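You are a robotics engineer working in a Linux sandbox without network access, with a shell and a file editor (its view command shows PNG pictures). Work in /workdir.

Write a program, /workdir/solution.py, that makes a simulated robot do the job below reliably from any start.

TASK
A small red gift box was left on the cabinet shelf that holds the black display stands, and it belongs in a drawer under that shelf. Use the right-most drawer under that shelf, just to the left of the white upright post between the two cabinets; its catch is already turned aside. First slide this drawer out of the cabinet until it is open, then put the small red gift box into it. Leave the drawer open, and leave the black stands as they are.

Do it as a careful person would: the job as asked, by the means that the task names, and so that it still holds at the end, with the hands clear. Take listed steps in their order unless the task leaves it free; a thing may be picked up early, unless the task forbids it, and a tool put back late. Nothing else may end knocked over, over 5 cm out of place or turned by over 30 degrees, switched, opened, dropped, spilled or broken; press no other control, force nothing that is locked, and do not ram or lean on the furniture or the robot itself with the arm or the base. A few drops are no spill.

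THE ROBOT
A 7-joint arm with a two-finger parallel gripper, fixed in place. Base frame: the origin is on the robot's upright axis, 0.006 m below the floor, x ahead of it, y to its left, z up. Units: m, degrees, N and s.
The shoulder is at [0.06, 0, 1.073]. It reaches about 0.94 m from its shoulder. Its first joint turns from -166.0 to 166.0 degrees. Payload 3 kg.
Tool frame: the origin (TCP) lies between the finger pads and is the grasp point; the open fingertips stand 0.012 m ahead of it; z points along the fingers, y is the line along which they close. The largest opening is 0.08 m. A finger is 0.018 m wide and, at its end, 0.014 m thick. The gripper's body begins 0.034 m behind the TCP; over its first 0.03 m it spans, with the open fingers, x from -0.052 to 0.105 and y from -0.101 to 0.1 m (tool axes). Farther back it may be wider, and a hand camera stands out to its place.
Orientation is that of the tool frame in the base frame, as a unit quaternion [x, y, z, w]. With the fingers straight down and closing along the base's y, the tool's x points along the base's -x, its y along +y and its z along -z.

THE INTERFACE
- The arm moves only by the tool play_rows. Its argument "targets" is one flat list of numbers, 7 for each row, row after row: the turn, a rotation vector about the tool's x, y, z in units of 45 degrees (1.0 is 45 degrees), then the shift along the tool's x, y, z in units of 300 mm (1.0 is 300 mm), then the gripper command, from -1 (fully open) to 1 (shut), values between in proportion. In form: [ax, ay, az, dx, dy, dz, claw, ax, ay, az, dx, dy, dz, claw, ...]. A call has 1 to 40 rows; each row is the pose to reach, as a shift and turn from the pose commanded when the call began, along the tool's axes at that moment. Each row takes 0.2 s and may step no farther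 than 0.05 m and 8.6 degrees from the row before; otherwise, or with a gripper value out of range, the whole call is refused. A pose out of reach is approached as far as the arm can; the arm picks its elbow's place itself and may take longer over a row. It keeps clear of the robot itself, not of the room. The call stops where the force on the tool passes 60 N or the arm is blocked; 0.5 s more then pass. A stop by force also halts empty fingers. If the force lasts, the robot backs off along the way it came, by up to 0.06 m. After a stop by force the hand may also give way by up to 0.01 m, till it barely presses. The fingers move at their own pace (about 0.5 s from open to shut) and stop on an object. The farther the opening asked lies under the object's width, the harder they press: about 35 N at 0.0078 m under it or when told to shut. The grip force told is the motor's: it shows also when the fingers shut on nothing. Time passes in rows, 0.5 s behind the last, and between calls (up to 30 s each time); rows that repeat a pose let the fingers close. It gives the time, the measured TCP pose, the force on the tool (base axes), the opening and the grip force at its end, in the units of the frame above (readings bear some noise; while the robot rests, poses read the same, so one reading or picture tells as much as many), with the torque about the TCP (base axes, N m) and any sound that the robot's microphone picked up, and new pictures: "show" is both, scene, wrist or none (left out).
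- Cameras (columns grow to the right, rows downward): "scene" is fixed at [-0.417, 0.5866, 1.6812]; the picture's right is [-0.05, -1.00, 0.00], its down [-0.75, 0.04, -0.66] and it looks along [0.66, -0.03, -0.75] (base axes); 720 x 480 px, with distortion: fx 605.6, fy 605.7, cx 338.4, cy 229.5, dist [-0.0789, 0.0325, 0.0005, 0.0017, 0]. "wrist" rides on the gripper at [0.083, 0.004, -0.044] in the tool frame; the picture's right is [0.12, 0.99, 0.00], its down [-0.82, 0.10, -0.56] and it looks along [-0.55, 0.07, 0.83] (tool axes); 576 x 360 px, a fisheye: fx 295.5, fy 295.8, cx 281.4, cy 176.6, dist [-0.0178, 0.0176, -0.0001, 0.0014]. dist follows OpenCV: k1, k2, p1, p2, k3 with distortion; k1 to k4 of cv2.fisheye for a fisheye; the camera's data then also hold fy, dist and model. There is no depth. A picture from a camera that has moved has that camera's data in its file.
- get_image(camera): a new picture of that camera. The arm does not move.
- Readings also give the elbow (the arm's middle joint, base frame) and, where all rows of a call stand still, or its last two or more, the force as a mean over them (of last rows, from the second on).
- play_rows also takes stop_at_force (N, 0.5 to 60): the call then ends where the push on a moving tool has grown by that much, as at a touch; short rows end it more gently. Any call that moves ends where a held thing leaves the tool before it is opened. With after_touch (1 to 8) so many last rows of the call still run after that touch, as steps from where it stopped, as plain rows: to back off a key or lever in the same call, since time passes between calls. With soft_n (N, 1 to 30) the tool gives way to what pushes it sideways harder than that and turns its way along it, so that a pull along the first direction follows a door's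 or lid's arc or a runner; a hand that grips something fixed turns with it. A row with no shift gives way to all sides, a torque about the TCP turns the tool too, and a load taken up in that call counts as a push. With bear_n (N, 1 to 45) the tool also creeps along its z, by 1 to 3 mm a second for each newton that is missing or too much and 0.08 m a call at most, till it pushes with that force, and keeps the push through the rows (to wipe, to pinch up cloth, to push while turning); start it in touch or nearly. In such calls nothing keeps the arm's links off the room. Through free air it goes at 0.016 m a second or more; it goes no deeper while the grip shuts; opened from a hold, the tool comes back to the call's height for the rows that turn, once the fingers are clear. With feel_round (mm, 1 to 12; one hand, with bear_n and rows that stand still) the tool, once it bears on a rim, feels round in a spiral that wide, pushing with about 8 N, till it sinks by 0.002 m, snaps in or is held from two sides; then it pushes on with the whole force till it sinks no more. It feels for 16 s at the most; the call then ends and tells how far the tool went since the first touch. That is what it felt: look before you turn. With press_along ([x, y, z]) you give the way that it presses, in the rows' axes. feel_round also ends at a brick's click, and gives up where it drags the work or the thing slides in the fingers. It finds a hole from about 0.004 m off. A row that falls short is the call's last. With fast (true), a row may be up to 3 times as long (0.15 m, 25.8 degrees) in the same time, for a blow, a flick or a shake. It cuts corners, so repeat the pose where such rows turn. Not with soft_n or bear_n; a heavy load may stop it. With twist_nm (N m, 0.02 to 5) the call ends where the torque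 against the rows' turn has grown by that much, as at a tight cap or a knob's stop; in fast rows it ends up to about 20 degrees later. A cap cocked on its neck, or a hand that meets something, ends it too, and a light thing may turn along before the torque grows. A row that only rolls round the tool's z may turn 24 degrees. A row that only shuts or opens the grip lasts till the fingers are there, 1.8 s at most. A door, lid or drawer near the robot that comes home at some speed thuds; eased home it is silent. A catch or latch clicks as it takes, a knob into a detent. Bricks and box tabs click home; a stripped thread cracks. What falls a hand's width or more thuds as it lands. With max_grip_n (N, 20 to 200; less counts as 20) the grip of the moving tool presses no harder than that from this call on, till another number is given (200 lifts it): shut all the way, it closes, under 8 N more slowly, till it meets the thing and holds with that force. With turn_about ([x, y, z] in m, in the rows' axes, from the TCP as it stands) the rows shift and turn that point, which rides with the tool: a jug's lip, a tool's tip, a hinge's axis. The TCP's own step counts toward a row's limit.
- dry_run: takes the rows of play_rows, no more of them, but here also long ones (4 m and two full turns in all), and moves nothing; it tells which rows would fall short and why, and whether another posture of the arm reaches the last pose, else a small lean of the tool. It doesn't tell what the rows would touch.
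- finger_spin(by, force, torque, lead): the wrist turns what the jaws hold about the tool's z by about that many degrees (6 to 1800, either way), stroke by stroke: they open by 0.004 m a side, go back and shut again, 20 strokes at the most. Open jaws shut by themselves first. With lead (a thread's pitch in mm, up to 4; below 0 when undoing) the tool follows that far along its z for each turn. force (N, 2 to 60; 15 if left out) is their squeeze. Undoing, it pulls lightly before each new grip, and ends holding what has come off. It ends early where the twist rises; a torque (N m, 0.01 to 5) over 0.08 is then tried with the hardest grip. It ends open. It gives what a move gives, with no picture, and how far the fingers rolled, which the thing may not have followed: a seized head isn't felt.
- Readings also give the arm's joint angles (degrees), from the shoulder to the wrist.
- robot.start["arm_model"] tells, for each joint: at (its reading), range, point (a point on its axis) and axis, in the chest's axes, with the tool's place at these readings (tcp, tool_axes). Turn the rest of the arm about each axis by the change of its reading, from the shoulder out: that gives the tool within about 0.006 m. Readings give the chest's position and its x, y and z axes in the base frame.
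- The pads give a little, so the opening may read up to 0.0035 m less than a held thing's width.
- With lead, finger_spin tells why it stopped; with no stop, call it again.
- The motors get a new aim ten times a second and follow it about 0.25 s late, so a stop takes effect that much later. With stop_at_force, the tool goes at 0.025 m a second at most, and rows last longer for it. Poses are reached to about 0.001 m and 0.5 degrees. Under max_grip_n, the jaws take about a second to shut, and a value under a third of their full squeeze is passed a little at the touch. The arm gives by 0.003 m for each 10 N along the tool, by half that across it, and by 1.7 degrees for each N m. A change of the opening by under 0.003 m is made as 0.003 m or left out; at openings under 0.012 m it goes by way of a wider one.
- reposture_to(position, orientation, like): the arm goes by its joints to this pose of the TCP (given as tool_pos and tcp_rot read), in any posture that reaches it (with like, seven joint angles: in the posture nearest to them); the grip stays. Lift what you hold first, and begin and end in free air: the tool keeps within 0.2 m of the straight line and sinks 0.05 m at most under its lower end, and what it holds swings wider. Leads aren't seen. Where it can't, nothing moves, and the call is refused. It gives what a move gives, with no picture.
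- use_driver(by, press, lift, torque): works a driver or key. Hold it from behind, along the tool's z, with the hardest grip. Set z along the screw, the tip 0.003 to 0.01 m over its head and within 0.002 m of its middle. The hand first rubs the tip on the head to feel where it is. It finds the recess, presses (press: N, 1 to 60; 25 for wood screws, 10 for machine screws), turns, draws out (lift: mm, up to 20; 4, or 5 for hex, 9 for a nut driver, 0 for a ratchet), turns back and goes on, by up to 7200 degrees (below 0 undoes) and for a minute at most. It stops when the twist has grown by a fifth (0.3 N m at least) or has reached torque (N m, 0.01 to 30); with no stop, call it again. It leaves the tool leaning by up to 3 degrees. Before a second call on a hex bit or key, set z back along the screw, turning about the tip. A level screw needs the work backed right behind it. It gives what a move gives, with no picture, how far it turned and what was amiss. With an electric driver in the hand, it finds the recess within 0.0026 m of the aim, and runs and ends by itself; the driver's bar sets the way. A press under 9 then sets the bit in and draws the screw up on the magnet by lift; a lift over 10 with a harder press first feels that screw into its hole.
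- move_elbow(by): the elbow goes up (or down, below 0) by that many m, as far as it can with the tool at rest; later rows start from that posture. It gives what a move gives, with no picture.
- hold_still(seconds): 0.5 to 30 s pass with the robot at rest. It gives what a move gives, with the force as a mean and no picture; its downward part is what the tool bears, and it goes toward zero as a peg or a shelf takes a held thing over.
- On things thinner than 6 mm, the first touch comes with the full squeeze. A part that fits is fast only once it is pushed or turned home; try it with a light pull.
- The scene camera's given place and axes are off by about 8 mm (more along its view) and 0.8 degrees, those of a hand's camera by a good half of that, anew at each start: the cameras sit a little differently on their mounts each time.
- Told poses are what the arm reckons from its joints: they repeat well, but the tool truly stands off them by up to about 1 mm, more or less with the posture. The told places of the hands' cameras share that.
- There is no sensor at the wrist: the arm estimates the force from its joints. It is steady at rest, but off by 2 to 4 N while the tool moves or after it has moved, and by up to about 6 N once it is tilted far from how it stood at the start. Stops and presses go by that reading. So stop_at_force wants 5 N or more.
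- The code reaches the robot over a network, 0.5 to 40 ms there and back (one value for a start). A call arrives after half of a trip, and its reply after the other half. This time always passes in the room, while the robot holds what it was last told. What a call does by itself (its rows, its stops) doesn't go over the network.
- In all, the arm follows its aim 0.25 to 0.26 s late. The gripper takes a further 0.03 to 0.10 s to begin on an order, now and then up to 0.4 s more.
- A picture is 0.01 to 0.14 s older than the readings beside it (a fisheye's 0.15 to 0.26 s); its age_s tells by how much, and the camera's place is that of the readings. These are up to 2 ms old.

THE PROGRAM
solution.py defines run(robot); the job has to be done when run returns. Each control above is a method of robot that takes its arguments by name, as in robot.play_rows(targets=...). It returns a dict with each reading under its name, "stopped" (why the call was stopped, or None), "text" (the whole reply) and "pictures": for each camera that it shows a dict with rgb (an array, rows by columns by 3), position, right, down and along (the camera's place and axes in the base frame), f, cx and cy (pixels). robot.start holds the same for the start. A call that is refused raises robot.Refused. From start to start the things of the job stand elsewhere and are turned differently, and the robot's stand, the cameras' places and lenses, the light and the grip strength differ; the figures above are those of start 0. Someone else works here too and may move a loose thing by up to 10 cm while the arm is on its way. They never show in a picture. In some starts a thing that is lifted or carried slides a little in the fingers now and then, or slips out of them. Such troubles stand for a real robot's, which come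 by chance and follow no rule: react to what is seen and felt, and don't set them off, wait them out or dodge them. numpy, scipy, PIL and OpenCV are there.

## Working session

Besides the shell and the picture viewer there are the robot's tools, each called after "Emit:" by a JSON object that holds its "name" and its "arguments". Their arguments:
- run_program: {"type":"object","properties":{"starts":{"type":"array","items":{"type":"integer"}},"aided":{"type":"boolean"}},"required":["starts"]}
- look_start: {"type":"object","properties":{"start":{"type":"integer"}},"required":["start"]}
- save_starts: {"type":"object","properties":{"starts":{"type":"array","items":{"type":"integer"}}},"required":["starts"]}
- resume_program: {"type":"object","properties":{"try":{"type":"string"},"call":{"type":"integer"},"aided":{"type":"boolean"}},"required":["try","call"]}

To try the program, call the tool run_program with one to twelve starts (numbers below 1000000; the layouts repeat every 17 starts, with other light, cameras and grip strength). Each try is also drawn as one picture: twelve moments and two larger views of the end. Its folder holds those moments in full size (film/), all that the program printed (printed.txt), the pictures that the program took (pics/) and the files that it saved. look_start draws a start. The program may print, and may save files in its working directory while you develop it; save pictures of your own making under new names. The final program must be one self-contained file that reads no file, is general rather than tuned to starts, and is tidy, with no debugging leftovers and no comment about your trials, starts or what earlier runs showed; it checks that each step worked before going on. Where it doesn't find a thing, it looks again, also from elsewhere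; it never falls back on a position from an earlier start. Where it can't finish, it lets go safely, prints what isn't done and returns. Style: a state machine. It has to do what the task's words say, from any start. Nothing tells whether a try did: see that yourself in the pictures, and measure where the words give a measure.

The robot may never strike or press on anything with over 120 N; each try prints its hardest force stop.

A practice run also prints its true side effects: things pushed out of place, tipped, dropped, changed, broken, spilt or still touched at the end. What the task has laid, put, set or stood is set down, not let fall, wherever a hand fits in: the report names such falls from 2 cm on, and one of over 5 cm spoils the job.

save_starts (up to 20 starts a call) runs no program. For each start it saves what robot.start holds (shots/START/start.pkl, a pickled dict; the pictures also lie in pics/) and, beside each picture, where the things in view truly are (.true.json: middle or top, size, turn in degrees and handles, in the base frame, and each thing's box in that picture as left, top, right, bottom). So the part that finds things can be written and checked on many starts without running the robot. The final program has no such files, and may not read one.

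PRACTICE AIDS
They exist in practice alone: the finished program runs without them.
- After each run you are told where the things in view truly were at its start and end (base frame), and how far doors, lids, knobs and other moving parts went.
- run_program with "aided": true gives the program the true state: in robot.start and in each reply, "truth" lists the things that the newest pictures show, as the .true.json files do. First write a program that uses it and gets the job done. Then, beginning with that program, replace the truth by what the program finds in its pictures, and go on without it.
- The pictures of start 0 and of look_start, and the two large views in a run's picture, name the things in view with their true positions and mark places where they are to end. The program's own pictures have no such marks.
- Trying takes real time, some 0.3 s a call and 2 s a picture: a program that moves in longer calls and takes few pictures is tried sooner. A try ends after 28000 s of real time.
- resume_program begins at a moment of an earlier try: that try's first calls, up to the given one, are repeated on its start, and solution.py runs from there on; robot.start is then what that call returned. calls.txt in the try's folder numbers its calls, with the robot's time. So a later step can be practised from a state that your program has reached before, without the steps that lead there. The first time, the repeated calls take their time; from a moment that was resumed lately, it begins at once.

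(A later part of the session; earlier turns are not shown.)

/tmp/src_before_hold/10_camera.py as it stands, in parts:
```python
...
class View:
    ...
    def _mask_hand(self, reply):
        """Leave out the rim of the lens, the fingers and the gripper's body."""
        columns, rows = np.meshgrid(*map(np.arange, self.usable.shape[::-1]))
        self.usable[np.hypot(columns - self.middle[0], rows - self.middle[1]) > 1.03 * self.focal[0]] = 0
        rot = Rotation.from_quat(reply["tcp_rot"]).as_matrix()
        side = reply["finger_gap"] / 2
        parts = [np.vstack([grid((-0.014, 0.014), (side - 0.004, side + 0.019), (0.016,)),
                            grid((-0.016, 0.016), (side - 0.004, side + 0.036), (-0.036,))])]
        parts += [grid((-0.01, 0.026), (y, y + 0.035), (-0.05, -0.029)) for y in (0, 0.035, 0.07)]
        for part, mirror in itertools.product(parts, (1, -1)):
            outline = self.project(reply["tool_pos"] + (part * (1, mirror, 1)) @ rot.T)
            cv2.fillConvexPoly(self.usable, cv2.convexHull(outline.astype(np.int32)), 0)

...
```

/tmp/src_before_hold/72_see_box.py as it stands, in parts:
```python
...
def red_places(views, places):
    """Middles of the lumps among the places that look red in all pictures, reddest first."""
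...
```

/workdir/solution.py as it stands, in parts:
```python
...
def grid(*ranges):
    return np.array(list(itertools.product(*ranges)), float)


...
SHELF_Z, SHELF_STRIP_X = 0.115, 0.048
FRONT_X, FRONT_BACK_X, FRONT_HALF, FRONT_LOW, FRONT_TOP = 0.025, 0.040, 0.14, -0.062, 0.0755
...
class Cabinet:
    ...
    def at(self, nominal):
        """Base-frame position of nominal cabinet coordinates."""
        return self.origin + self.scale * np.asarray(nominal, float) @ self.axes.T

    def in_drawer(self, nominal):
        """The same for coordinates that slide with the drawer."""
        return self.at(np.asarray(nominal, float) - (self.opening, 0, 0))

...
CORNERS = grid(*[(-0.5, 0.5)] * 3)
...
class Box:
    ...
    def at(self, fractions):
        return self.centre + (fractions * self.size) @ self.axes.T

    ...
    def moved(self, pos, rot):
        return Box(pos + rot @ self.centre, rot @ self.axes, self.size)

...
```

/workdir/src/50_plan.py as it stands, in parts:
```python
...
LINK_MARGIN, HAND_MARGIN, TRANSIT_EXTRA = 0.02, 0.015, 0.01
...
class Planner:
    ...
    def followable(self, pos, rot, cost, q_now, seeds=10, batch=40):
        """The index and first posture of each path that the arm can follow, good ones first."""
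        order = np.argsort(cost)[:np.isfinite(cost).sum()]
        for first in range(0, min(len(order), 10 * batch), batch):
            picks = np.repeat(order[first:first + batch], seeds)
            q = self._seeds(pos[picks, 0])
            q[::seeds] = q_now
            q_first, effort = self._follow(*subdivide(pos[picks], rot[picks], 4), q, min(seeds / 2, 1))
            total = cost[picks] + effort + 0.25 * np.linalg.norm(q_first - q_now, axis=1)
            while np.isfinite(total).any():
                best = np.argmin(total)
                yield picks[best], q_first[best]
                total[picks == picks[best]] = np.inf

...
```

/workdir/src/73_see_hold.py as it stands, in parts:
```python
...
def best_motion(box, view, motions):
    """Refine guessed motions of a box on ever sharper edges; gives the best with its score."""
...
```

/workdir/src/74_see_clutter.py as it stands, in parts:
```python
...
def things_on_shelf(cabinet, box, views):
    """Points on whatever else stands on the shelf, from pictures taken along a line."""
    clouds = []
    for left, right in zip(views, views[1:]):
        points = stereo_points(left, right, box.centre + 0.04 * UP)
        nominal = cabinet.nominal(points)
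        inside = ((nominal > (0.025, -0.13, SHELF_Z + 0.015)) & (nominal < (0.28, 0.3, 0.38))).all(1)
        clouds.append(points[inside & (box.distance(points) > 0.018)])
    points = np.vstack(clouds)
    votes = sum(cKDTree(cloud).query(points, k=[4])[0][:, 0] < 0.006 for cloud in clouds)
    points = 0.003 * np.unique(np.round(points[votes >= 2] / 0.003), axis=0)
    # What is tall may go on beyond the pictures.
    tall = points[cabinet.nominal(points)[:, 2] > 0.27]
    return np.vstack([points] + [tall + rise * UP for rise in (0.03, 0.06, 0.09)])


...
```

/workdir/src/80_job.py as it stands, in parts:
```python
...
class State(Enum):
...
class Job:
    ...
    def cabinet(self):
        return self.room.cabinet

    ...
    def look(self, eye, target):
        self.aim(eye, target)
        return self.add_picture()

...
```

Emit:
{"name": "run_program", "arguments": {"starts": [1,2,3,4]}}

```text
start 1: the program ran to its end; ended at 255 s after 163 calls; force stops 0; side effects: none; picture: runs/020_start1/film.png
truly, at the start (base frame, m): short cabinet fourth drawer middle [0.6, 0.473, 0.945], slid to 0.0 (shut 0.0, open 0.27); gift box middle [0.381, 0.552, 1.144], turned 9.0 degrees; short cabinet fourth drawer catch middle [0.529, 0.343, 1.066], turned to 90.0 degrees (shut 0.0, open 90.0); plate easel middle [0.611, 0.488, 1.487], turned -56.0 degrees; display stand middle [0.537, 0.502, 1.134], turned -45.0 degrees; copper tumbler middle [0.645, 0.4, 1.133], turned 94.0 degrees; brass wall plate middle [0.607, 0.485, 1.539], turned -56.0 degrees
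truly, at the end (base frame, m): short cabinet fourth drawer middle [0.405, 0.286, 0.945], slid to 0.2698 (shut 0.0, open 0.27); gift box middle [0.45, 0.252, 0.961], turned -3.0 degrees; short cabinet fourth drawer top [0.425, 0.304, 0.907], turned -46.0 degrees; short cabinet fourth drawer catch middle [0.529, 0.343, 1.066], turned to 90.0 degrees (shut 0.0, open 90.0); leather purse middle [0.415, 0.375, 0.952], turned -44.0 degrees; leather purse middle [0.333, 0.296, 0.916], turned -46.0 degrees; display stand middle [0.54, 0.505, 1.134], turned -47.0 degrees; leather purse middle [0.411, 0.374, 0.934], turned -45.0 degrees; copper tumbler middle [0.645, 0.4, 1.133], turned 94.0 degrees; leather purse middle [0.414, 0.373, 0.916], turned -45.0 degrees; plate easel middle [0.611, 0.488, 1.487], turned -56.0 degrees; short cabinet third drawer catch middle [0.278, 0.605, 1.021], turned to -0.0 degrees (shut 0.0, open 90.0); display stand middle [0.404, 0.65, 1.134], turned -47.0 degrees; brass wall plate middle [0.607, 0.485, 1.539], turned -56.0 degrees
truly, parts that move: short cabinet fourth drawer slides from 0 (shut) to 270 (open) mm: 0 at the start, 0 to 269.9 on the way, 269.8 at the end; short cabinet fourth drawer catch turns from 0 (shut) to 90 (open) degrees: 90 at the start, 90 to 90 on the way, 90 at the end; short cabinet third drawer catch turns from 0 (shut) to 90 (open) degrees: -0 at the start, -0 to -0 on the way, -0 at the end; short cabinet third drawer slides from 0 (shut) to 270 (open) mm: 0 at the start, 0 to 0 on the way, 0 at the end; long cabinet first drawer catch turns from 0 (shut) to 90 (open) degrees: -0 at the start, -0 to -0 on the way, -0 at the end; long cabinet first drawer slides from 0 (shut) to 270 (open) mm: 0 at the start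, 0 to 0 on the way, 0 at the end
FIND_CABINET: forced
FIND_CABINET: forced
The box has slid in the fingers.
slid True True [-0.0061] [-0.0438  0.0694  0.2675]
slid False True [-0.0061] [-0.0437  0.0695  0.2675]
The box has slid in the fingers.
slid True True [-0.0014] [0.052  0.0806 0.2321]
slid False True [-0.0014] [0.052  0.0806 0.232 ]
slid False False [-0.0197] [0.0574 0.0773 0.2295]
slid False False [-0.0197] [0.0482 0.0771 0.2301]
slid False False [-0.0197] [0.0491 0.07   0.2304]
slid False False [-0.0197] [-0.044   0.0699  0.2295]
slid False False [-0.0197] [-0.0996 -0.05    0.2303]
slid False False [-0.0197] [-0.0982 -0.0499  0.055 ]
Done: the drawer is 100% open and the box is in it.

start 2: the program ran to its end; ended at 218 s after 148 calls; force stops 0; side effects: none; picture: runs/020_start2/film.png
truly, at the start (base frame, m): short cabinet fourth drawer middle [0.491, -0.631, 0.841], slid to 0.0 (shut 0.0, open 0.24); gift box middle [0.52, -0.441, 1.019], turned 54.0 degrees
truly, at the end (base frame, m): short cabinet fourth drawer middle [0.325, -0.459, 0.841], slid to 0.2388 (shut 0.0, open 0.24); gift box middle [0.302, -0.505, 0.855], turned -6.0 degrees; short cabinet fourth drawer top [0.342, -0.476, 0.807], turned -136.0 degrees; short cabinet fourth drawer catch middle [0.375, -0.568, 0.949], turned to 90.0 degrees (shut 0.0, open 90.0); leather purse middle [0.404, -0.467, 0.847], turned -134.0 degrees; display stand middle [0.513, -0.569, 1.009], turned -139.0 degrees; leather purse middle [0.334, -0.394, 0.815], turned -136.0 degrees; leather purse middle [0.403, -0.464, 0.831], turned -134.0 degrees; leather purse middle [0.403, -0.466, 0.815], turned -135.0 degrees; plate easel middle [0.505, -0.641, 1.323], turned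 -146.0 degrees; short cabinet third drawer catch middle [0.608, -0.344, 0.909], turned to -0.0 degrees (shut 0.0, open 90.0); display stand middle [0.652, -0.453, 1.009], turned -137.0 degrees; display stand middle [0.573, -0.645, 1.009], turned -137.0 degrees; brass wall plate middle [0.502, -0.637, 1.369], turned -146.0 degrees; bag of wadding middle [0.283, -0.767, 1.0]; display stand middle [0.71, -0.517, 1.009], turned -136.0 degrees
truly, parts that move: short cabinet fourth drawer slides from 0 (shut) to 240 (open) mm: 0 at the start, 0 to 239.8 on the way, 238.8 at the end; short cabinet fourth drawer catch turns from 0 (shut) to 90 (open) degrees: 90 at the start, 90 to 90 on the way, 90 at the end; short cabinet third drawer catch turns from 0 (shut) to 90 (open) degrees: -0 at the start, -0 to -0 on the way, -0 at the end; short cabinet third drawer slides from 0 (shut) to 240 (open) mm: 0 at the start, 0 to 0 on the way, 0 at the end; long cabinet first drawer catch turns from 0 (shut) to 90 (open) degrees: -0 at the start, -0 to -0 on the way, -0 at the end; long cabinet first drawer slides from 0 (shut) to 240 (open) mm: 0 at the start, 0 to 0 on the way, 0 at the end
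FIND_CABINET: forced
FIND_CABINET: forced
The box has slid in the fingers.
slid True True [-0.0063] [0.0202 0.1593 0.2308]
slid False True [-0.0063] [0.0202 0.1593 0.2308]
The box has slid in the fingers.
slid True True [0.0054] [0.0412 0.1599 0.2314]
slid False True [0.0054] [0.0411 0.1598 0.2313]
slid False False [-0.0192] [0.0459 0.1604 0.2302]
slid False False [-0.0192] [0.0468 0.0696 0.23  ]
slid False False [-0.0192] [-0.0439  0.0695  0.2294]
slid False False [-0.0192] [-0.0883 -0.0498  0.2306]
slid False False [-0.0192] [-0.0891 -0.0501  0.0584]
Done: the drawer is 100% open and the box is in it.

start 3: the program ran to its end; ended at 167 s after 108 calls; force stops 0; side effects: none; picture: runs/020_start3/film.png
truly, at the start (base frame, m): short cabinet fourth drawer middle [0.362, 0.787, 0.823], slid to 0.0 (shut 0.0, open 0.23); gift box middle [0.269, 0.758, 0.992], turned -157.0 degrees; bag of wadding middle [0.495, 0.589, 0.975]; short cabinet fourth drawer catch middle [0.303, 0.676, 0.926], turned to 90.0 degrees (shut 0.0, open 90.0); long cabinet first drawer catch middle [0.496, 0.478, 0.888], turned to -0.0 degrees (shut 0.0, open 90.0); display stand middle [0.378, 0.74, 0.981], turned -46.0 degrees; plate easel middle [0.372, 0.8, 1.285], turned -56.0 degrees; picture frame middle [0.634, 0.605, 1.226], turned -45.0 degrees; picture frame middle [0.634, 0.607, 1.236], turned -45.0 degrees; picture frame middle [0.633, 0.606, 1.256], turned -45.0 degrees; picture frame middle [0.636, 0.606, 1.246], turned -46.0 degrees; brass wall plate middle [0.368, 0.798, 1.329], turned -56.0 degrees; picture frame middle [0.637, 0.606, 1.266], turned -46.0 degrees; picture frame middle [0.636, 0.605, 1.276], turned -45.0 degrees; picture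 frame middle [0.636, 0.607, 1.286], turned -45.0 degrees; picture frame middle [0.637, 0.606, 1.296], turned -45.0 degrees
truly, at the end (base frame, m): short cabinet fourth drawer middle [0.199, 0.627, 0.823], slid to 0.2288 (shut 0.0, open 0.23); gift box middle [0.25, 0.613, 0.837], turned -178.0 degrees; short cabinet fourth drawer top [0.215, 0.643, 0.79], turned -46.0 degrees; short cabinet fourth drawer catch middle [0.303, 0.676, 0.926], turned to 90.0 degrees (shut 0.0, open 90.0); leather purse middle [0.206, 0.703, 0.828], turned -43.0 degrees; leather purse middle [0.136, 0.635, 0.798], turned -45.0 degrees; leather purse middle [0.203, 0.702, 0.813], turned -44.0 degrees; display stand middle [0.378, 0.74, 0.981], turned -46.0 degrees; display stand middle [0.257, 0.872, 0.981], turned -47.0 degrees; leather purse middle [0.205, 0.701, 0.798], turned -44.0 degrees; plate easel middle [0.372, 0.8, 1.285], turned -56.0 degrees; short cabinet third drawer catch middle [0.086, 0.897, 0.888], turned to -0.0 degrees (shut 0.0, open 90.0); brass wall plate middle [0.368, 0.798, 1.329], turned -56.0 degrees; display stand middle [0.438, 0.804, 0.981], turned -44.0 degrees; bag of wadding middle [0.495, 0.589, 0.975]; display stand middle [0.319, 0.931, 0.981], turned -49.0 degrees
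truly, parts that move: short cabinet fourth drawer slides from 0 (shut) to 230 (open) mm: 0 at the start, 0 to 230.3 on the way, 228.8 at the end; short cabinet fourth drawer catch turns from 0 (shut) to 90 (open) degrees: 90 at the start, 90 to 90 on the way, 90 at the end; long cabinet first drawer catch turns from 0 (shut) to 90 (open) degrees: -0 at the start, -0 to -0 on the way, -0 at the end; short cabinet third drawer catch turns from 0 (shut) to 90 (open) degrees: -0 at the start, -0 to -0 on the way, -0 at the end; short cabinet third drawer slides from 0 (shut) to 230 (open) mm: 0 at the start, 0 to 0 on the way, 0 at the end; long cabinet first drawer slides from 0 (shut) to 230 (open) mm: 0 at the start, 0 to 0 on the way, 0 at the end
FIND_CABINET: forced
FIND_CABINET: forced
The box has slid in the fingers.
slid True True [-0.0027] [0.0452 0.0485 0.2305]
slid False True [-0.0027] [0.0453 0.0484 0.2304]
slid False False [-0.0183] [0.0484 0.0485 0.2298]
slid False False [-0.0183] [-0.045   0.0488  0.2284]
slid False False [-0.0183] [-0.0778 -0.0501  0.2296]
slid False False [-0.0183] [-0.077  -0.0504  0.0597]
Done: the drawer is 99% open and the box is in it.

start 4: the program ran to its end; ended at 216 s after 146 calls; force stops 0; side effects: none; picture: runs/020_start4/film.png
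truly, at the start (base frame, m): short cabinet fourth drawer middle [0.49, 0.732, 0.821], slid to 0.0 (shut 0.0, open 0.233); gift box middle [0.331, 0.661, 0.991], turned 92.0 degrees; short cabinet second glass door middle [-0.074, 0.669, 1.215], slid to 0.4164 (shut 0.0, open 0.466); short cabinet third drawer catch middle [0.21, 0.621, 0.887], turned to -0.0 degrees (shut 0.0, open 90.0); display stand middle [0.076, 0.718, 0.982], turned 15.0 degrees; short cabinet second drawer catch middle [-0.065, 0.632, 0.887], turned to -0.0 degrees (shut 0.0, open 90.0); short cabinet first glass door middle [-0.191, 0.662, 1.215], slid to 0.0 (shut 0.0, open 0.513); display stand middle [0.242, 0.723, 0.982], turned 2.0 degrees; display stand middle [-0.093, 0.737, 0.982], turned -1.0 degrees
truly, at the end (base frame, m): short cabinet fourth drawer middle [0.481, 0.5, 0.821], slid to 0.2317 (shut 0.0, open 0.233); gift box middle [0.538, 0.515, 0.835], turned 40.0 degrees; short cabinet fourth drawer top [0.482, 0.524, 0.788], turned -2.0 degrees; short cabinet fourth drawer catch middle [0.524, 0.609, 0.925], turned to 90.0 degrees (shut 0.0, open 90.0); leather purse middle [0.433, 0.562, 0.827], turned 0.0 degrees; leather purse middle [0.429, 0.463, 0.796], turned -2.0 degrees; display stand middle [0.424, 0.712, 0.982], turned -4.0 degrees; leather purse middle [0.432, 0.558, 0.811], turned -1.0 degrees; leather purse middle [0.434, 0.56, 0.796], turned -1.0 degrees; plate easel middle [0.488, 0.748, 1.289], turned -12.0 degrees; short cabinet third drawer catch middle [0.21, 0.621, 0.887], turned to -0.0 degrees (shut 0.0, open 90.0); display stand middle [0.242, 0.723, 0.982], turned 2.0 degrees; bag of wadding middle [0.726, 0.678, 0.975]; brass wall plate middle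 [0.487, 0.744, 1.334], turned -12.0 degrees; display stand middle [0.425, 0.806, 0.982], turned -7.0 degrees; long cabinet first drawer catch middle [0.803, 0.598, 0.887], turned to -0.0 degrees (shut 0.0, open 90.0)
truly, parts that move: short cabinet fourth drawer slides from 0 (shut) to 233 (open) mm: 0 at the start, 0 to 233.1 on the way, 231.7 at the end; short cabinet second glass door slides from 0 (shut) to 466 (open) mm: 416.4 at the start, 416.4 to 416.4 on the way, 416.4 at the end; short cabinet third drawer catch turns from 0 (shut) to 90 (open) degrees: -0 at the start, -0 to -0 on the way, -0 at the end; short cabinet second drawer catch turns from 0 (shut) to 90 (open) degrees: -0 at the start, -0 to -0 on the way, -0 at the end; short cabinet first glass door slides from 0 (shut) to 513 (open) mm: 0 at the start, 0 to 0 on the way, 0 at the end; short cabinet fourth drawer catch turns from 0 (shut) to 90 (open) degrees: 90 at the start, 90 to 90 on the way, 90 at the end; short cabinet third drawer slides from 0 (shut) to 233 (open) mm: 0 at the start, 0 to 0 on the way, 0 at the end; long cabinet first drawer catch turns from 0 (shut) to 90 (open) degrees: -0 at the start, -0 to -0 on the way, -0 at the end
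FIND_CABINET: forced
FIND_CABINET: forced
FIND_CABINET: the arm has no free way there
The box has slid in the fingers.
slid True True [-0.0036] [0.057  0.1671 0.2266]
slid False True [-0.0036] [0.057  0.1671 0.2266]
The box has slid in the fingers.
slid True True [0.0039] [0.0523 0.1593 0.2263]
slid False True [0.0039] [0.0523 0.1593 0.2264]
slid False False [-0.0179] [0.0515 0.1589 0.2278]
slid False False [-0.0179] [0.0466 0.159  0.2284]
slid False False [-0.0179] [0.0471 0.0704 0.2279]
slid False False [-0.0179] [-0.0453  0.0701  0.2282]
slid False False [-0.0179] [-0.0878 -0.0599  0.2276]
slid False False [-0.0179] [-0.0885 -0.0599  0.0574]
Done: the drawer is 99% open and the box is in it.
```

```bash
cd /workdir && ls runs/020_start2 && awk '/GRIP_BOX/{f=1} f' runs/020_start2/trace.txt | cut -c1-200 | head -110
```

```text
calls.txt
film
film.png
log.pkl
pics
printed.txt
room.pkl
solution.py
trace.txt
# GRIP_BOX cpu 11.6
52 79.4 repo 4.2  [0.4983, -0.4257, 1.1223] [-48, 0, 3, 117, 5, 44, -12] [0.7, 0.9, 0.8] 0.0795 0.1  
53 80.5 play 3  [0.4983, -0.4253, 1.1225] [-48, 0, 3, 117, 4, 44, -12] [0.8, 1.0, 0.7] 0.0795 0.1  
54 81.3 play 1 {'show': 'wrist'} [0.4983, -0.4254, 1.1225] [-48, 0, 3, 117, 4, 44, -12] [0.6, 0.9, 0.6] 0.0795 0.2  
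55 83.4 play 8 {'stop_at_force': 10} [0.5092, -0.4323, 1.0844] [-47, 4, 3, 118, 4, 39, -12] [0.0, 0.2, 1.5] 0.0795 0.0  
56 84.2 play 1 {'show': 'wrist'} [0.5091, -0.4323, 1.0847] [-47, 4, 3, 118, 4, 39, -12] [0.1, 0.2, 1.7] 0.0795 0.1  
57 86.3 play 8 {'stop_at_force': 10} [0.5202, -0.4408, 1.0476] [-47, 8, 3, 118, 4, 35, -12] [0.8, 0.3, 1.6] 0.0795 0.0  
58 87.0 play 1 {'show': 'wrist'} [0.52, -0.4408, 1.0478] [-47, 8, 3, 118, 4, 35, -12] [0.7, 0.2, 1.5] 0.0795 0.0  
59 90.4 play 3 {'max_grip_n': 25} [0.52, -0.4408, 1.0478] [-47, 8, 3, 118, 4, 35, -12] [0.7, 0.2, 1.6] 0.0381 23.0  
60 91.1 play 1 {'show': 'wrist'} [0.52, -0.4408, 1.0478] [-47, 8, 3, 118, 4, 35, -12] [0.7, 0.1, 1.6] 0.0381 22.7  
61 92.8 play 3  [0.52, -0.4408, 1.0478] [-47, 8, 3, 118, 4, 35, -12] [0.7, 0.3, 1.6] 0.0531 0.2  
62 94.3 play 5  [0.5198, -0.4405, 1.0642] [-47, 7, 3, 117, 4, 37, -12] [1.2, 0.6, -1.4] 0.0531 0.1  
63 96.2 play 3  [0.5198, -0.4406, 1.0641] [-47, 7, 3, 117, 4, 37, -12] [1.4, 0.6, -1.4] 0.0378 21.7  
# CARRY cpu 13.9
64 97.1 play 2  [0.5201, -0.4406, 1.0795] [-47, 6, 3, 116, 4, 39, -12] [0.1, 0.5, -1.4] 0.0378 21.5  
65 97.9 play 1 {'show': 'wrist'} [0.5201, -0.4405, 1.0792] [-47, 6, 3, 116, 4, 39, -12] [0.1, 0.5, -1.4] 0.0378 22.2  
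# CHECK_HOLD cpu 14.3
66 99.0 play 1 {'show': 'wrist'} [0.5201, -0.4405, 1.0792] [-47, 6, 3, 116, 4, 39, -12] [0.1, 0.5, -1.3] 0.0378 21.4  
# PUT_BACK cpu 14.7
67 100.2 play 1  [0.5201, -0.4405, 1.0792] [-47, 6, 3, 116, 4, 39, -12] [0.1, 0.5, -1.4] 0.0378 22.3  
68 101.1 play 2  [0.5287, -0.4503, 1.079] [-47, 8, 3, 114, 5, 37, -13] [-0.3, 1.4, -0.1] 0.0378 21.9  
69 103.8 play 26 {'stop_at_force': 6} [0.5287, -0.4509, 1.0648] [-47, 9, 3, 115, 6, 35, -13] [0.4, 0.7, 1.5] 0.0378 21.9 stopped in row 11: the force on the tool changed by as much as was asked; the c
70 104.7 play 2  [0.529, -0.4507, 1.0708] [-47, 8, 2, 115, 6, 36, -13] [0.1, 0.5, -1.6] 0.0378 21.8  
71 106.4 play 22 {'stop_at_force': 6} [0.529, -0.4507, 1.0649] [-47, 9, 2, 115, 6, 35, -13] [-0.2, 0.4, 1.7] 0.0378 22.0 stopped in row 6: the force on the tool changed by as much as was asked; the co
72 107.7 play 3  [0.529, -0.4507, 1.0649] [-47, 9, 2, 115, 6, 35, -13] [-0.2, 0.4, 1.3] 0.0597 0.0  
73 109.6 play 7  [0.505, -0.4343, 1.139] [-47, 0, 2, 115, 5, 44, -13] [1.9, -0.2, -1.3] 0.0597 0.1  
74 111.0 play 3  [0.5051, -0.4341, 1.139] [-46, 0, 2, 115, 5, 44, -13] [1.7, 0.1, -0.8] 0.0798 0.0  
# FIND_BOX cpu 14.8
75 112.5 repo 0.6  [0.3431, -0.4643, 1.1692] [-53, -18, -6, 134, 2, 34, -11] [0.8, 0.9, 1.0] 0.0798 0.0  
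76 113.2 play 1  [0.3432, -0.4643, 1.1692] [-53, -18, -6, 134, 2, 34, -11] [0.9, 1.0, 1.0] 0.0798 0.1  
77 114.0 play 1 {'show': 'wrist'} [0.3433, -0.4643, 1.1692] [-53, -18, -6, 134, 2, 34, -11] [0.9, 1.0, 1.0] 0.0798 0.0  
78 114.9 play 2  [0.3716, -0.4375, 1.1694] [-52, -19, -2, 135, 0, 34, -5] [-0.1, 0.7, 1.3] 0.0798 0.0  
79 115.6 play 1 {'show': 'wrist'} [0.3716, -0.4375, 1.1694] [-52, -19, -2, 135, 0, 34, -5] [0.0, 0.8, 1.2] 0.0798 0.0  
80 116.7 play 2  [0.3991, -0.4109, 1.1698] [-52, -20, 1, 136, -2, 34, 0] [-0.2, 0.3, 0.9] 0.0798 0.0  
81 117.4 play 1 {'show': 'wrist'} [0.399, -0.4111, 1.1696] [-52, -20, 1, 136, -2, 34, 0] [-0.2, 0.1, 0.8] 0.0798 0.0  
82 118.4 play 2  [0.4267, -0.3845, 1.169] [-51, -20, 5, 136, -4, 34, 6] [-1.1, 0.3, 0.7] 0.0798 0.1  
83 119.1 play 1 {'show': 'wrist'} [0.4267, -0.3846, 1.169] [-51, -20, 5, 136, -3, 34, 6] [-0.9, 0.3, 0.7] 0.0798 0.1  
84 120.0 play 2  [0.4534, -0.3581, 1.1703] [-50, -20, 9, 135, -5, 36, 11] [0.0, -0.3, 1.2] 0.0798 0.1  
85 120.8 play 1 {'show': 'wrist'} [0.4533, -0.358, 1.1702] [-50, -20, 8, 135, -5, 35, 11] [0.3, -0.1, 1.2] 0.0798 0.1  
86 121.7 play 2  [0.4823, -0.3306, 1.1689] [-50, -19, 12, 134, -7, 35, 17] [0.1, 0.2, 1.1] 0.0798 0.0  
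87 122.4 play 1 {'show': 'wrist'} [0.4821, -0.3307, 1.1688] [-50, -19, 12, 134, -7, 35, 17] [0.1, 0.3, 1.1] 0.0798 0.0  
# box [ 0.5329 -0.4532  1.0182] [0.039  0.1597 0.1673] [0.0388 0.048  0.0959] 5004
# GRIP_BOX cpu 18.3
88 128.3 repo 1.5  [0.5124, -0.4392, 1.1208] [-48, 3, 3, 114, 5, 43, -11] [1.2, 0.4, 1.1] 0.0798 0.0  
89 129.4 play 3  [0.5124, -0.439, 1.1207] [-48, 3, 4, 114, 5, 43, -11] [1.3, 0.5, 1.2] 0.0798 0.1  
90 130.1 play 1 {'show': 'wrist'} [0.5124, -0.439, 1.1208] [-48, 3, 4, 114, 5, 43, -11] [1.2, 0.5, 1.2] 0.0798 0.2  
91 132.3 play 8 {'stop_at_force': 10} [0.5227, -0.447, 1.0836] [-48, 7, 3, 114, 4, 39, -11] [1.0, 1.1, 2.8] 0.0798 0.0  
92 133.0 play 1 {'show': 'wrist'} [0.5226, -0.4469, 1.0839] [-48, 7, 3, 114, 4, 39, -11] [1.1, 1.2, 2.8] 0.0798 0.0  
93 135.4 play 9 {'stop_at_force': 10} [0.5345, -0.4552, 1.0461] [-48, 12, 3, 114, 6, 35, -11] [0.6, 1.9, 3.1] 0.0798 0.1  
94 136.1 play 1 {'show': 'wrist'} [0.5344, -0.4552, 1.0462] [-48, 12, 3, 114, 6, 35, -11] [0.5, 1.9, 3.1] 0.0798 0.1  
95 139.7 play 3 {'max_grip_n': 25} [0.5344, -0.4553, 1.0463] [-48, 12, 3, 114, 6, 35, -12] [0.7, 1.9, 3.1] 0.0381 23.0  
96 140.4 play 1 {'show': 'wrist'} [0.5344, -0.4553, 1.0463] [-48, 12, 3, 114, 6, 35, -12] [0.6, 1.9, 3.1] 0.0381 23.3  
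# CARRY cpu 19.9
97 141.8 play 3  [0.5345, -0.4546, 1.079] [-47, 10, 3, 111, 4, 40, -10] [0.4, 2.0, -0.3] 0.0372 18.9  
98 142.6 play 1 {'show': 'wrist'} [0.5345, -0.4546, 1.0798] [-47, 9, 3, 111, 4, 40, -10] [0.3, 2.0, -0.2] 0.0369 23.2  
# CHECK_HOLD cpu 20.2
99 143.6 play 1 {'show': 'wrist'} [0.5344, -0.4546, 1.0797] [-47, 9, 3, 111, 4, 40, -10] [0.3, 1.9, -0.1] 0.0369 22.9  
# PUT_BACK cpu 20.6
100 144.8 play 1  [0.5345, -0.4546, 1.0797] [-47, 9, 3, 111, 4, 40, -10] [0.3, 2.0, -0.1] 0.0369 23.0  
101 145.9 play 2  [0.5311, -0.4515, 1.0789] [-47, 7, 3, 117, 5, 31, -11] [0.0, 0.2, 0.7] 0.0369 23.0  
102 147.3 play 20 {'stop_at_force': 6} [0.5308, -0.4517, 1.0769] [-47, 7, 3, 117, 5, 30, -12] [-0.8, 0.5, 1.9] 0.0369 23.1 stopped in row 4: the force on the tool changed by as much as was asked; the 
103 148.2 play 2  [0.5312, -0.4507, 1.0823] [-47, 7, 3, 116, 5, 32, -11] [-0.9, 0.4, -0.4] 0.0369 22.9  
104 149.9 play 22 {'stop_at_force': 6} [0.5311, -0.451, 1.0769] [-47, 7, 3, 117, 5, 31, -11] [-0.9, 0.7, 2.5] 0.0369 23.5 stopped in row 6: the force on the tool changed by as much as was asked; the c
105 151.3 play 3  [0.5312, -0.451, 1.0769] [-47, 7, 3, 117, 5, 31, -11] [-0.8, 0.5, 2.2] 0.0591 0.1  
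106 153.2 play 7  [0.5036, -0.4307, 1.1489] [-47, -2, 2, 118, 5, 40, -11] [0.2, 0.3, 0.9] 0.0591 0.2  
107 154.5 play 3  [0.5035, -0.4307, 1.1489] [-47, -2, 2, 118, 5, 39, -12] [0.1, 0.3, 1.7] 0.0801 0.2  
# FIND_BOX cpu 20.7
108 156.2 repo 1.9  [0.2921, -0.4463, 1.1773] [-52, -26, -11, 141, 9, 34, -28] [2.3, 1.3, 1.0] 0.0801 0.0  
109 156.9 play 1  [0.2931, -0.4459, 1.1771] [-52, -26, -12, 140, 9, 34, -28] [1.2, 1.4, 0.8] 0.0801 0.0  
110 157.7 play 1 {'show': 'wrist'} [0.293, -0.446, 1.1772] [-52, -26, -12, 140, 9, 34, -28] [1.2, 1.5, 1.0] 0.0801 0.1  
111 158.6 play 2  [0.32, -0.4195, 1.1771] [-52, -28, -7, 142, 7, 33, -22] [1.4, -0.6, 1.4] 0.0801 0.2  
112 159.3 play 1 {'show': 'wrist'} [0.32, -0.4196, 1.1771] [-52, -28, -7, 142, 7, 33, -22] [1.3, -0.7, 1.5] 0.0801 0.1  
113 160.3 play 2  [0.3478, -0.3933, 1.178] [-53, -29, -2, 144, 8, 33, -18] [-0.7, 1.7, 0.4] 0.0801 0.1  
114 161.0 play 1 {'show': 'wrist'} [0.348, -0.3932, 1.178] [-53, -29, -2, 144, 8, 33, -18] [-0.6, 1.6, 0.4] 0.0801 0.1  
115 161.9 play 2  [0.3758, -0.3659, 1.1773] [-52, -30, 3, 144, 6, 33, -12] [-0.9, 1.0, 0.7] 0.0801 0.1  
116 162.7 play 1 {'show': 'wrist'} [0.3756, -0.3661, 1.1774] [-52, -30, 3, 144, 7, 33, -13] [-0.7, 0.9, 0.4] 0.0801 0.0  
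117 163.6 play 2  [0.4031, -0.3394, 1.1767] [-52, -30, 7, 145, 6, 32, -7] [0.1, 0.1, 1.0] 0.0801 0.1  
118 164.3 play 1 {'show': 'wrist'} [0.4034, -0.3394, 1.1767] [-52, -30, 7, 145, 6, 32, -7] [0.0, 0.3, 1.0] 0.0801 0.1  
119 165.2 play 2  [0.4308, -0.3135, 1.1775] [-52, -30, 11, 144, 5, 33, -2] [0.1, 0.5, 1.1] 0.0801 0.0  
120 166.0 play 1 {'show': 'wrist'} [0.4308, -0.3134, 1.1776] [-52, -30, 11, 144, 5, 33, -2] [0.1, 0.3, 1.1] 0.0801 0.1  
# box [ 0.5374 -0.4568  1.0173] [0.0449 0.1605 0.1664] [0.0389 0.0495 0.0956] 4465
# GRIP_BOX cpu 24.0
121 172.1 repo 7.2  [0.5131, -0.4414, 1.1191] [-50, 2, 5, 116, 6, 40, -12] [-0.3, 0.4, 0.9] 0.0801 0.0  
122 173.2 play 3  [0.5131, -0.4411, 1.1189] [-50, 2, 5, 116, 6, 40, -12] [0.2, 0.3, 1.2] 0.0801 0.1  
123 173.9 play 1 {'show': 'wrist'} [0.5131, -0.4411, 1.1189] [-50, 2, 5, 116, 6, 40, -12] [0.1, 0.2, 1.1] 0.0801 0.1  
124 176.1 play 8 {'stop_at_force': 10} [0.5254, -0.4496, 1.0821] [-50, 7, 5, 115, 6, 36, -12] [0.4, 1.2, 1.6] 0.0801 0.1  
125 176.8 play 1 {'show': 'wrist'} [0.5254, -0.4493, 1.0824] [-49, 7, 5, 116, 6, 36, -12] [0.4, 1.2, 1.4] 0.0801 0.0  
126 179.2 play 9 {'stop_at_force': 10} [0.5382, -0.4577, 1.0455] [-49, 12, 5, 115, 5, 32, -12] [1.3, 0.2, 1.7] 0.0801 0.2  
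127 179.9 play 1 {'show': 'wrist'} [0.5382, -0.4577, 1.045] [-49, 12, 5, 115, 5, 32, -12] [1.2, 0.1, 1.6] 0.0801 0.0  
128 183.3 play 3 {'max_grip_n': 25} [0.5383, -0.4577, 1.0451] [-49, 12, 5, 115, 6, 32, -12] [1.2, 0.0, 1.6] 0.0381 22.5  
129 184.0 play 1 {'show': 'wrist'} [0.5383, -0.4577, 1.0451] [-49, 12, 5, 115, 6, 32, -12] [1.1, 0.0, 1.6] 0.0381 23.3  
# CARRY cpu 25.7
130 185.4 play 3  [0.538, -0.4575, 1.0789] [-49, 10, 5, 112, 5, 36, -12] [0.8, 0.8, -0.7] 0.0381 22.8  
131 186.1 play 1 {'show': 'wrist'} [0.538, -0.4575, 1.0786] [-49, 10, 5, 112, 5, 36, -12] [0.7, 0.8, -0.7] 0.0381 23.4  
132 188.6 play 8  [0.4757, -0.5186, 1.0786] [-54, 10, 2, 111, 11, 38, -23] [2.2, 0.9, 0.2] 0.0381 22.7  
133 189.3 play 1 {'show': 'wrist'} [0.4757, -0.5186, 1.0784] [-54, 10, 2, 111, 11, 38, -23] [2.1, 0.9, 0.2] 0.0381 23.8  
134 191.8 play 8  [0.4151, -0.4556, 1.0777] [-54, -4, 1, 129, 14, 34, -27] [1.0, 0.6, -0.2] 0.0381 23.2  
135 192.5 play 1 {'show': 'wrist'} [0.4153, -0.4558, 1.0778] [-54, -4, 1, 129, 14, 34, -27] [0.9, 0.4, -0.7] 0.0381 22.9  
136 196.0 play 13  [0.303, -0.5049, 1.0788] [-66, -7, 4, 132, -23, 36, 50] [0.4, 1.9, -0.7] 0.0381 23.1  
137 196.8 play 1 {'show': 'wrist'} [0.3032, -0.5045, 1.079] [-66, -7, 4, 132, -23, 36, 50] [0.4, 1.6, -0.6] 0.0381 23.1  
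138 200.4 play 14  [0.3026, -0.5044, 0.9137] [-70, 11, 4, 135, -50, 17, 75] [-1.2, 1.6, 0.8] 0.0381 23.2  
139 201.1 play 1 {'show': 'wrist'} [0.3024, -0.5042, 0.9136] [-70, 11, 4, 135, -50, 17, 75] [-1.2, 1.6, 0.6] 0.0381 23.2  
# SET_DOWN cpu 27.4
140 205.7 play 31 {'stop_at_force': 6} [0.3028, -0.5052, 0.8834] [-68, 16, 0, 134, -57, 14, 83] [-2.3, 2.6, 1.3] 0.0381 23.0 stopped in row 18: the force on the tool changed by as much as was asked; t
141 207.0 play 3  [0.3023, -0.5041, 0.8836] [-68, 16, 1, 134, -56, 14, 82] [-1.7, 1.8, 1.4] 0.06 0.1  
142 209.3 play 9  [0.3023, -0.5041, 0.983] [-70, 2, 6, 136, -34, 24, 61] [-1.0, 3.0, -0.9] 0.06 0.1  
143 210.9 play 3  [0.3023, -0.504, 0.9832] [-70, 2, 6, 136, -34, 24, 61] [-1.1, 3.1, -0.6] 0.0801 0.0  
# CHECK_RESULT cpu 27.5
144 212.8 repo 3.9  [0.2882, -0.515, 1.0372] [-69, 3, 8, 122, -23, 53, 14] [-0.1, 2.2, -1.3] 0.0801 0.1  
145 214.6 repo 7.5  [0.2968, -0.4738, 1.1045] [-68, 3, 9, 108, -12, 82, -32] [0.2, 1.0, -0.8] 0.0801 0.1  
```

View /workdir/runs/020_start1/film.png

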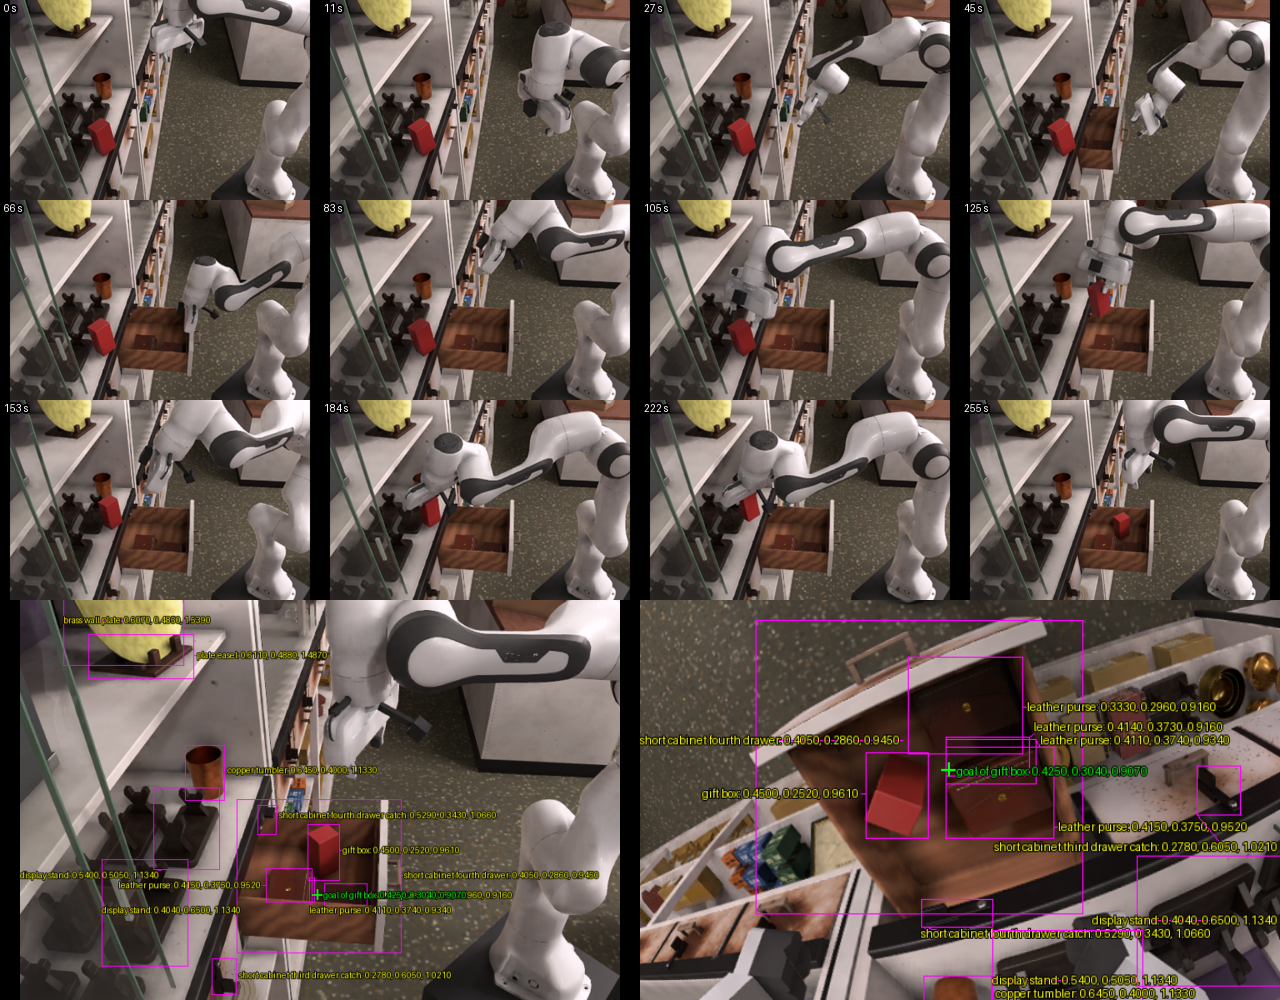

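```bash
cd /workdir && awk 'length>100{print FILENAME": "FNR": "length}' src/*.py | wc -l; awk 'length>100{print FILENAME":"FNR": "$0}' src/*.py; python3 -m pyflakes --version
```

```text
16
src/10_camera.py:34:         self.usable[np.hypot(columns - self.middle[0], rows - self.middle[1]) > 1.03 * self.focal[0]] = 0
src/10_camera.py:99:         width = np.clip(reach * self.focal[0] / np.linalg.norm(points - self.position, axis=1), 2.5, 24)
src/50_plan.py:66:         """The links' clearances beyond the margin: from the room, the robot's stand and its trunk."""
src/50_plan.py:97:             q_first, effort = self._follow(*subdivide(pos[picks], rot[picks], 4), q, min(seeds / 2, 1))
src/50_plan.py:124:             worst = np.maximum(worst, 3 * np.exp(-joints / 12) + np.exp(-np.maximum(links, -0.1) / 0.02)
src/50_plan.py:126:             good = arrived & (jump < 30) & (joints > 8 * margins) & (links > LINK_MARGIN * (margins - 1))
src/50_plan.py:231:     behind = cabinet.in_drawer([(FRONT_BACK_X + 0.026, y, FRONT_TOP - 0.004) for y in options[:, 0]])
src/50_plan.py:275:     spins, tilts = grid(range(-120, 121, 10), range(0, min(int(np.linalg.norm(righting)), 12) + 1, 6)).T
src/50_plan.py:292:     """Paths for a held box: up, off the stands, aside, out, over a bare spot of the floor and down."""
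src/72_see_box.py:63:             for middle in red_places(views, places) for face in range(3) for yaw in range(0, 180, 30)]
src/73_see_hold.py:17:         motion, self.score = best_motion(box, view, np.c_[guesses[:, :3], guesses[:, 3:] * squaring_up])
src/73_see_hold.py:22:         guesses = grid(np.arange(-0.003, 0.041, 0.003), np.arange(-0.009, 0.01, 0.003), range(-30, 31, 3))
src/73_see_hold.py:26:         moved_by = np.linalg.norm(self.look.moved(*motion).at(CORNERS) - self.look.at(CORNERS), axis=1)
src/74_see_clutter.py:20:                                     speckleWindowSize=120, speckleRange=2, mode=cv2.STEREO_SGBM_MODE_HH)
src/74_see_clutter.py:35:         inside = ((nominal > (0.025, -0.13, SHELF_Z + 0.015)) & (nominal < (0.28, 0.3, 0.38))).all(1)
src/80_job.py:137:             by_front = opening > 0.1 and self.visits[State.DRAW_BY_FRONT] < self.visits[State.PULL_HANDLE]
python3.13: No module named pyflakes
```

```bash
cd /workdir && cp -r src dev/src_before_tidy && cat > /tmp/tidy.py <<'EOF'
import re
def sub(f,a,b):
    p='src/'+f; s=open(p).read(); assert s.count(a)==1,(f,a,s.count(a)); open(p,'w').write(s.replace(a,b))
sub('10_camera.py','''        columns, rows = np.meshgrid(*map(np.arange, self.usable.shape[::-1]))
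        self.usable[np.hypot(columns - self.middle[0], rows - self.middle[1]) > 1.03 * self.focal[0]] = 0
''','''        v, u = np.indices(self.usable.shape)
        self.usable[np.hypot(u - self.middle[0], v - self.middle[1]) > 1.03 * self.focal[0]] = 0
''')
sub('10_camera.py','''        width = np.clip(reach * self.focal[0] / np.linalg.norm(points - self.position, axis=1), 2.5, 24)
''','''        distance = np.linalg.norm(points - self.position, axis=1)
        width = np.clip(reach * self.focal[0] / distance, 2.5, 24)
''')
sub('50_plan.py','''"""The links' clearances beyond the margin: from the room, the robot's stand and its trunk."""''','''"""The links' clearances beyond the margin: from the room, the stand and the trunk."""''')
sub('50_plan.py','''        order = np.argsort(cost)[:np.isfinite(cost).sum()]
''','''        order = np.argsort(cost)[:np.isfinite(cost).sum()]
        margins = 1.0 if seeds > 1 else 0.5
''')
sub('50_plan.py','''q, min(seeds / 2, 1))''','''q, margins)''')
sub('50_plan.py','''            worst = np.maximum(worst, 3 * np.exp(-joints / 12) + np.exp(-np.maximum(links, -0.1) / 0.02)
                               + (jump / 25) ** 2 + 0.4 * q[:, 2] ** 2)
            good = arrived & (jump < 30) & (joints > 8 * margins) & (links > LINK_MARGIN * (margins - 1))
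''','''            closeness = 3 * np.exp(-joints / 12) + np.exp(-np.maximum(links, -0.1) / 0.02)
            worst = np.maximum(worst, closeness + (jump / 25) ** 2 + 0.4 * q[:, 2] ** 2)
            free = (joints > 8 * margins) & (links > LINK_MARGIN * (margins - 1))
            good = arrived & free & (jump < 30)
''')
sub('50_plan.py','''    behind = cabinet.in_drawer([(FRONT_BACK_X + 0.026, y, FRONT_TOP - 0.004) for y in options[:, 0]])
''','''    behind = cabinet.in_drawer(grid((FRONT_BACK_X + 0.026,), options[:, 0], (FRONT_TOP - 0.004,)))
''')
sub('50_plan.py','''    spins, tilts = grid(range(-120, 121, 10), range(0, min(int(np.linalg.norm(righting)), 12) + 1, 6)).T
''','''    most_tilt = min(int(np.linalg.norm(righting)), 12)
    spins, tilts = grid(range(-120, 121, 10), range(0, most_tilt + 1, 6)).T
''')
sub('50_plan.py','''"""Paths for a held box: up, off the stands, aside, out, over a bare spot of the floor and down."""''','''"""Paths for a held box: up, off the stands, aside, out, over a bare spot and down."""''')
sub('72_see_box.py','''            for middle in red_places(views, places) for face in range(3) for yaw in range(0, 180, 30)]
''','''            for middle in red_places(views, places)
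            for face in range(3) for yaw in range(0, 180, 30)]
''')
sub('73_see_hold.py','''        motion, self.score = best_motion(box, view, np.c_[guesses[:, :3], guesses[:, 3:] * squaring_up])
''','''        motions = np.c_[guesses[:, :3], guesses[:, 3:] * squaring_up]
        motion, self.score = best_motion(box, view, motions)
''')
sub('73_see_hold.py','''        guesses = grid(np.arange(-0.003, 0.041, 0.003), np.arange(-0.009, 0.01, 0.003), range(-30, 31, 3))
''','''        guesses = grid(0.003 * np.arange(-1, 14), 0.003 * np.arange(-3, 4), range(-30, 31, 3))
''')
sub('73_see_hold.py','''        moved_by = np.linalg.norm(self.look.moved(*motion).at(CORNERS) - self.look.at(CORNERS), axis=1)
        if score < 0.4 * self.score or unmoved > 0.7 * score or moved_by.mean() < 0.006:
            return False
        self.box, self.look = self.box.moved(*motion), self.look.moved(*motion)
''','''        look = self.look.moved(*motion)
        moved_by = np.linalg.norm(look.at(CORNERS) - self.look.at(CORNERS), axis=1).mean()
        if score < 0.4 * self.score or unmoved > 0.7 * score or moved_by < 0.006:
            return False
        self.box, self.look = self.box.moved(*motion), look
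''')
sub('74_see_clutter.py','''                                    speckleWindowSize=120, speckleRange=2, mode=cv2.STEREO_SGBM_MODE_HH)
''','''                                    speckleWindowSize=120, speckleRange=2,
                                    mode=cv2.STEREO_SGBM_MODE_HH)
''')
sub('74_see_clutter.py','''    clouds = []
''','''    low, high, clouds = (0.025, -0.13, SHELF_Z + 0.015), (0.28, 0.3, 0.38), []
''')
sub('74_see_clutter.py','''((nominal > (0.025, -0.13, SHELF_Z + 0.015)) & (nominal < (0.28, 0.3, 0.38))).all(1)''','''((nominal > low) & (nominal < high)).all(1)''')
sub('80_job.py','''            by_front = opening > 0.1 and self.visits[State.DRAW_BY_FRONT] < self.visits[State.PULL_HANDLE]
            return State.DRAW_BY_FRONT if by_front else State.PULL_HANDLE
''','''            handle_tried = self.visits[State.PULL_HANDLE] > self.visits[State.DRAW_BY_FRONT]
            return State.DRAW_BY_FRONT if handle_tried and opening > 0.1 else State.PULL_HANDLE
''')
EOF
python3 /tmp/tidy.py && sh dev/build.sh clean && awk 'length>100' solution.py | wc -l && python3 - <<'EOF'
import ast,re,collections
s=open('/workdir/solution.py').read(); t=ast.parse(s)
loads=collections.Counter()
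for n in ast.walk(t):
    if isinstance(n,ast.Name) and isinstance(n.ctx,ast.Load): loads[n.id]+=1
    if isinstance(n,ast.Attribute) and isinstance(n.ctx,ast.Load): loads[n.attr]+=1
for n in ast.walk(t):
    if isinstance(n,(ast.FunctionDef,ast.ClassDef)) and not loads[n.name]: print('def',n.name)
    if isinstance(n,ast.alias) and not loads[(n.asname or n.name)]: print('imp',n.name)
    if isinstance(n,ast.Attribute) and isinstance(n.ctx,ast.Store) and not loads[n.attr]: print('attr',n.attr)
for n in t.body:
    if isinstance(n,ast.Assign):
        for m in ast.walk(n):
            if isinstance(m,ast.Name) and isinstance(m.ctx,ast.Store) and not loads[m.id]: print('const',m.id)
for f in ast.walk(t):
    if isinstance(f,ast.FunctionDef):
        st={m.id for m in ast.walk(f) if isinstance(m,ast.Name) and isinstance(m.ctx,ast.Store)}|{a.arg for a in f.args.args}
        ld={m.id for m in ast.walk(f) if isinstance(m,ast.Name) and isinstance(m.ctx,ast.Load)}
        if st-ld-{'_','self'}: print(f.name,st-ld-{'_','self'})
print(re.findall(r'.*(?:open\(|pickle|truth|trial|debug|TODO).*',s))
EOF
tail -5 solution.py
```

```text
0
def __init__
def __init__
def __init__
def __init__
def __init__
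def find_cabinet
def measure_cabinet
def pull_handle
def draw_by_front
def check_drawer
def find_box
def grip_box
def carry
def check_hold
def set_down
def check_result
def give_up
const _
const _
const _
['    def way_into_the_open(self, q, spheres):', '            shift = self.planner.way_into_the_open(self.q, spheres)']
        arm.grip(OPEN)


def run(robot):
    Job(robot).run()
```

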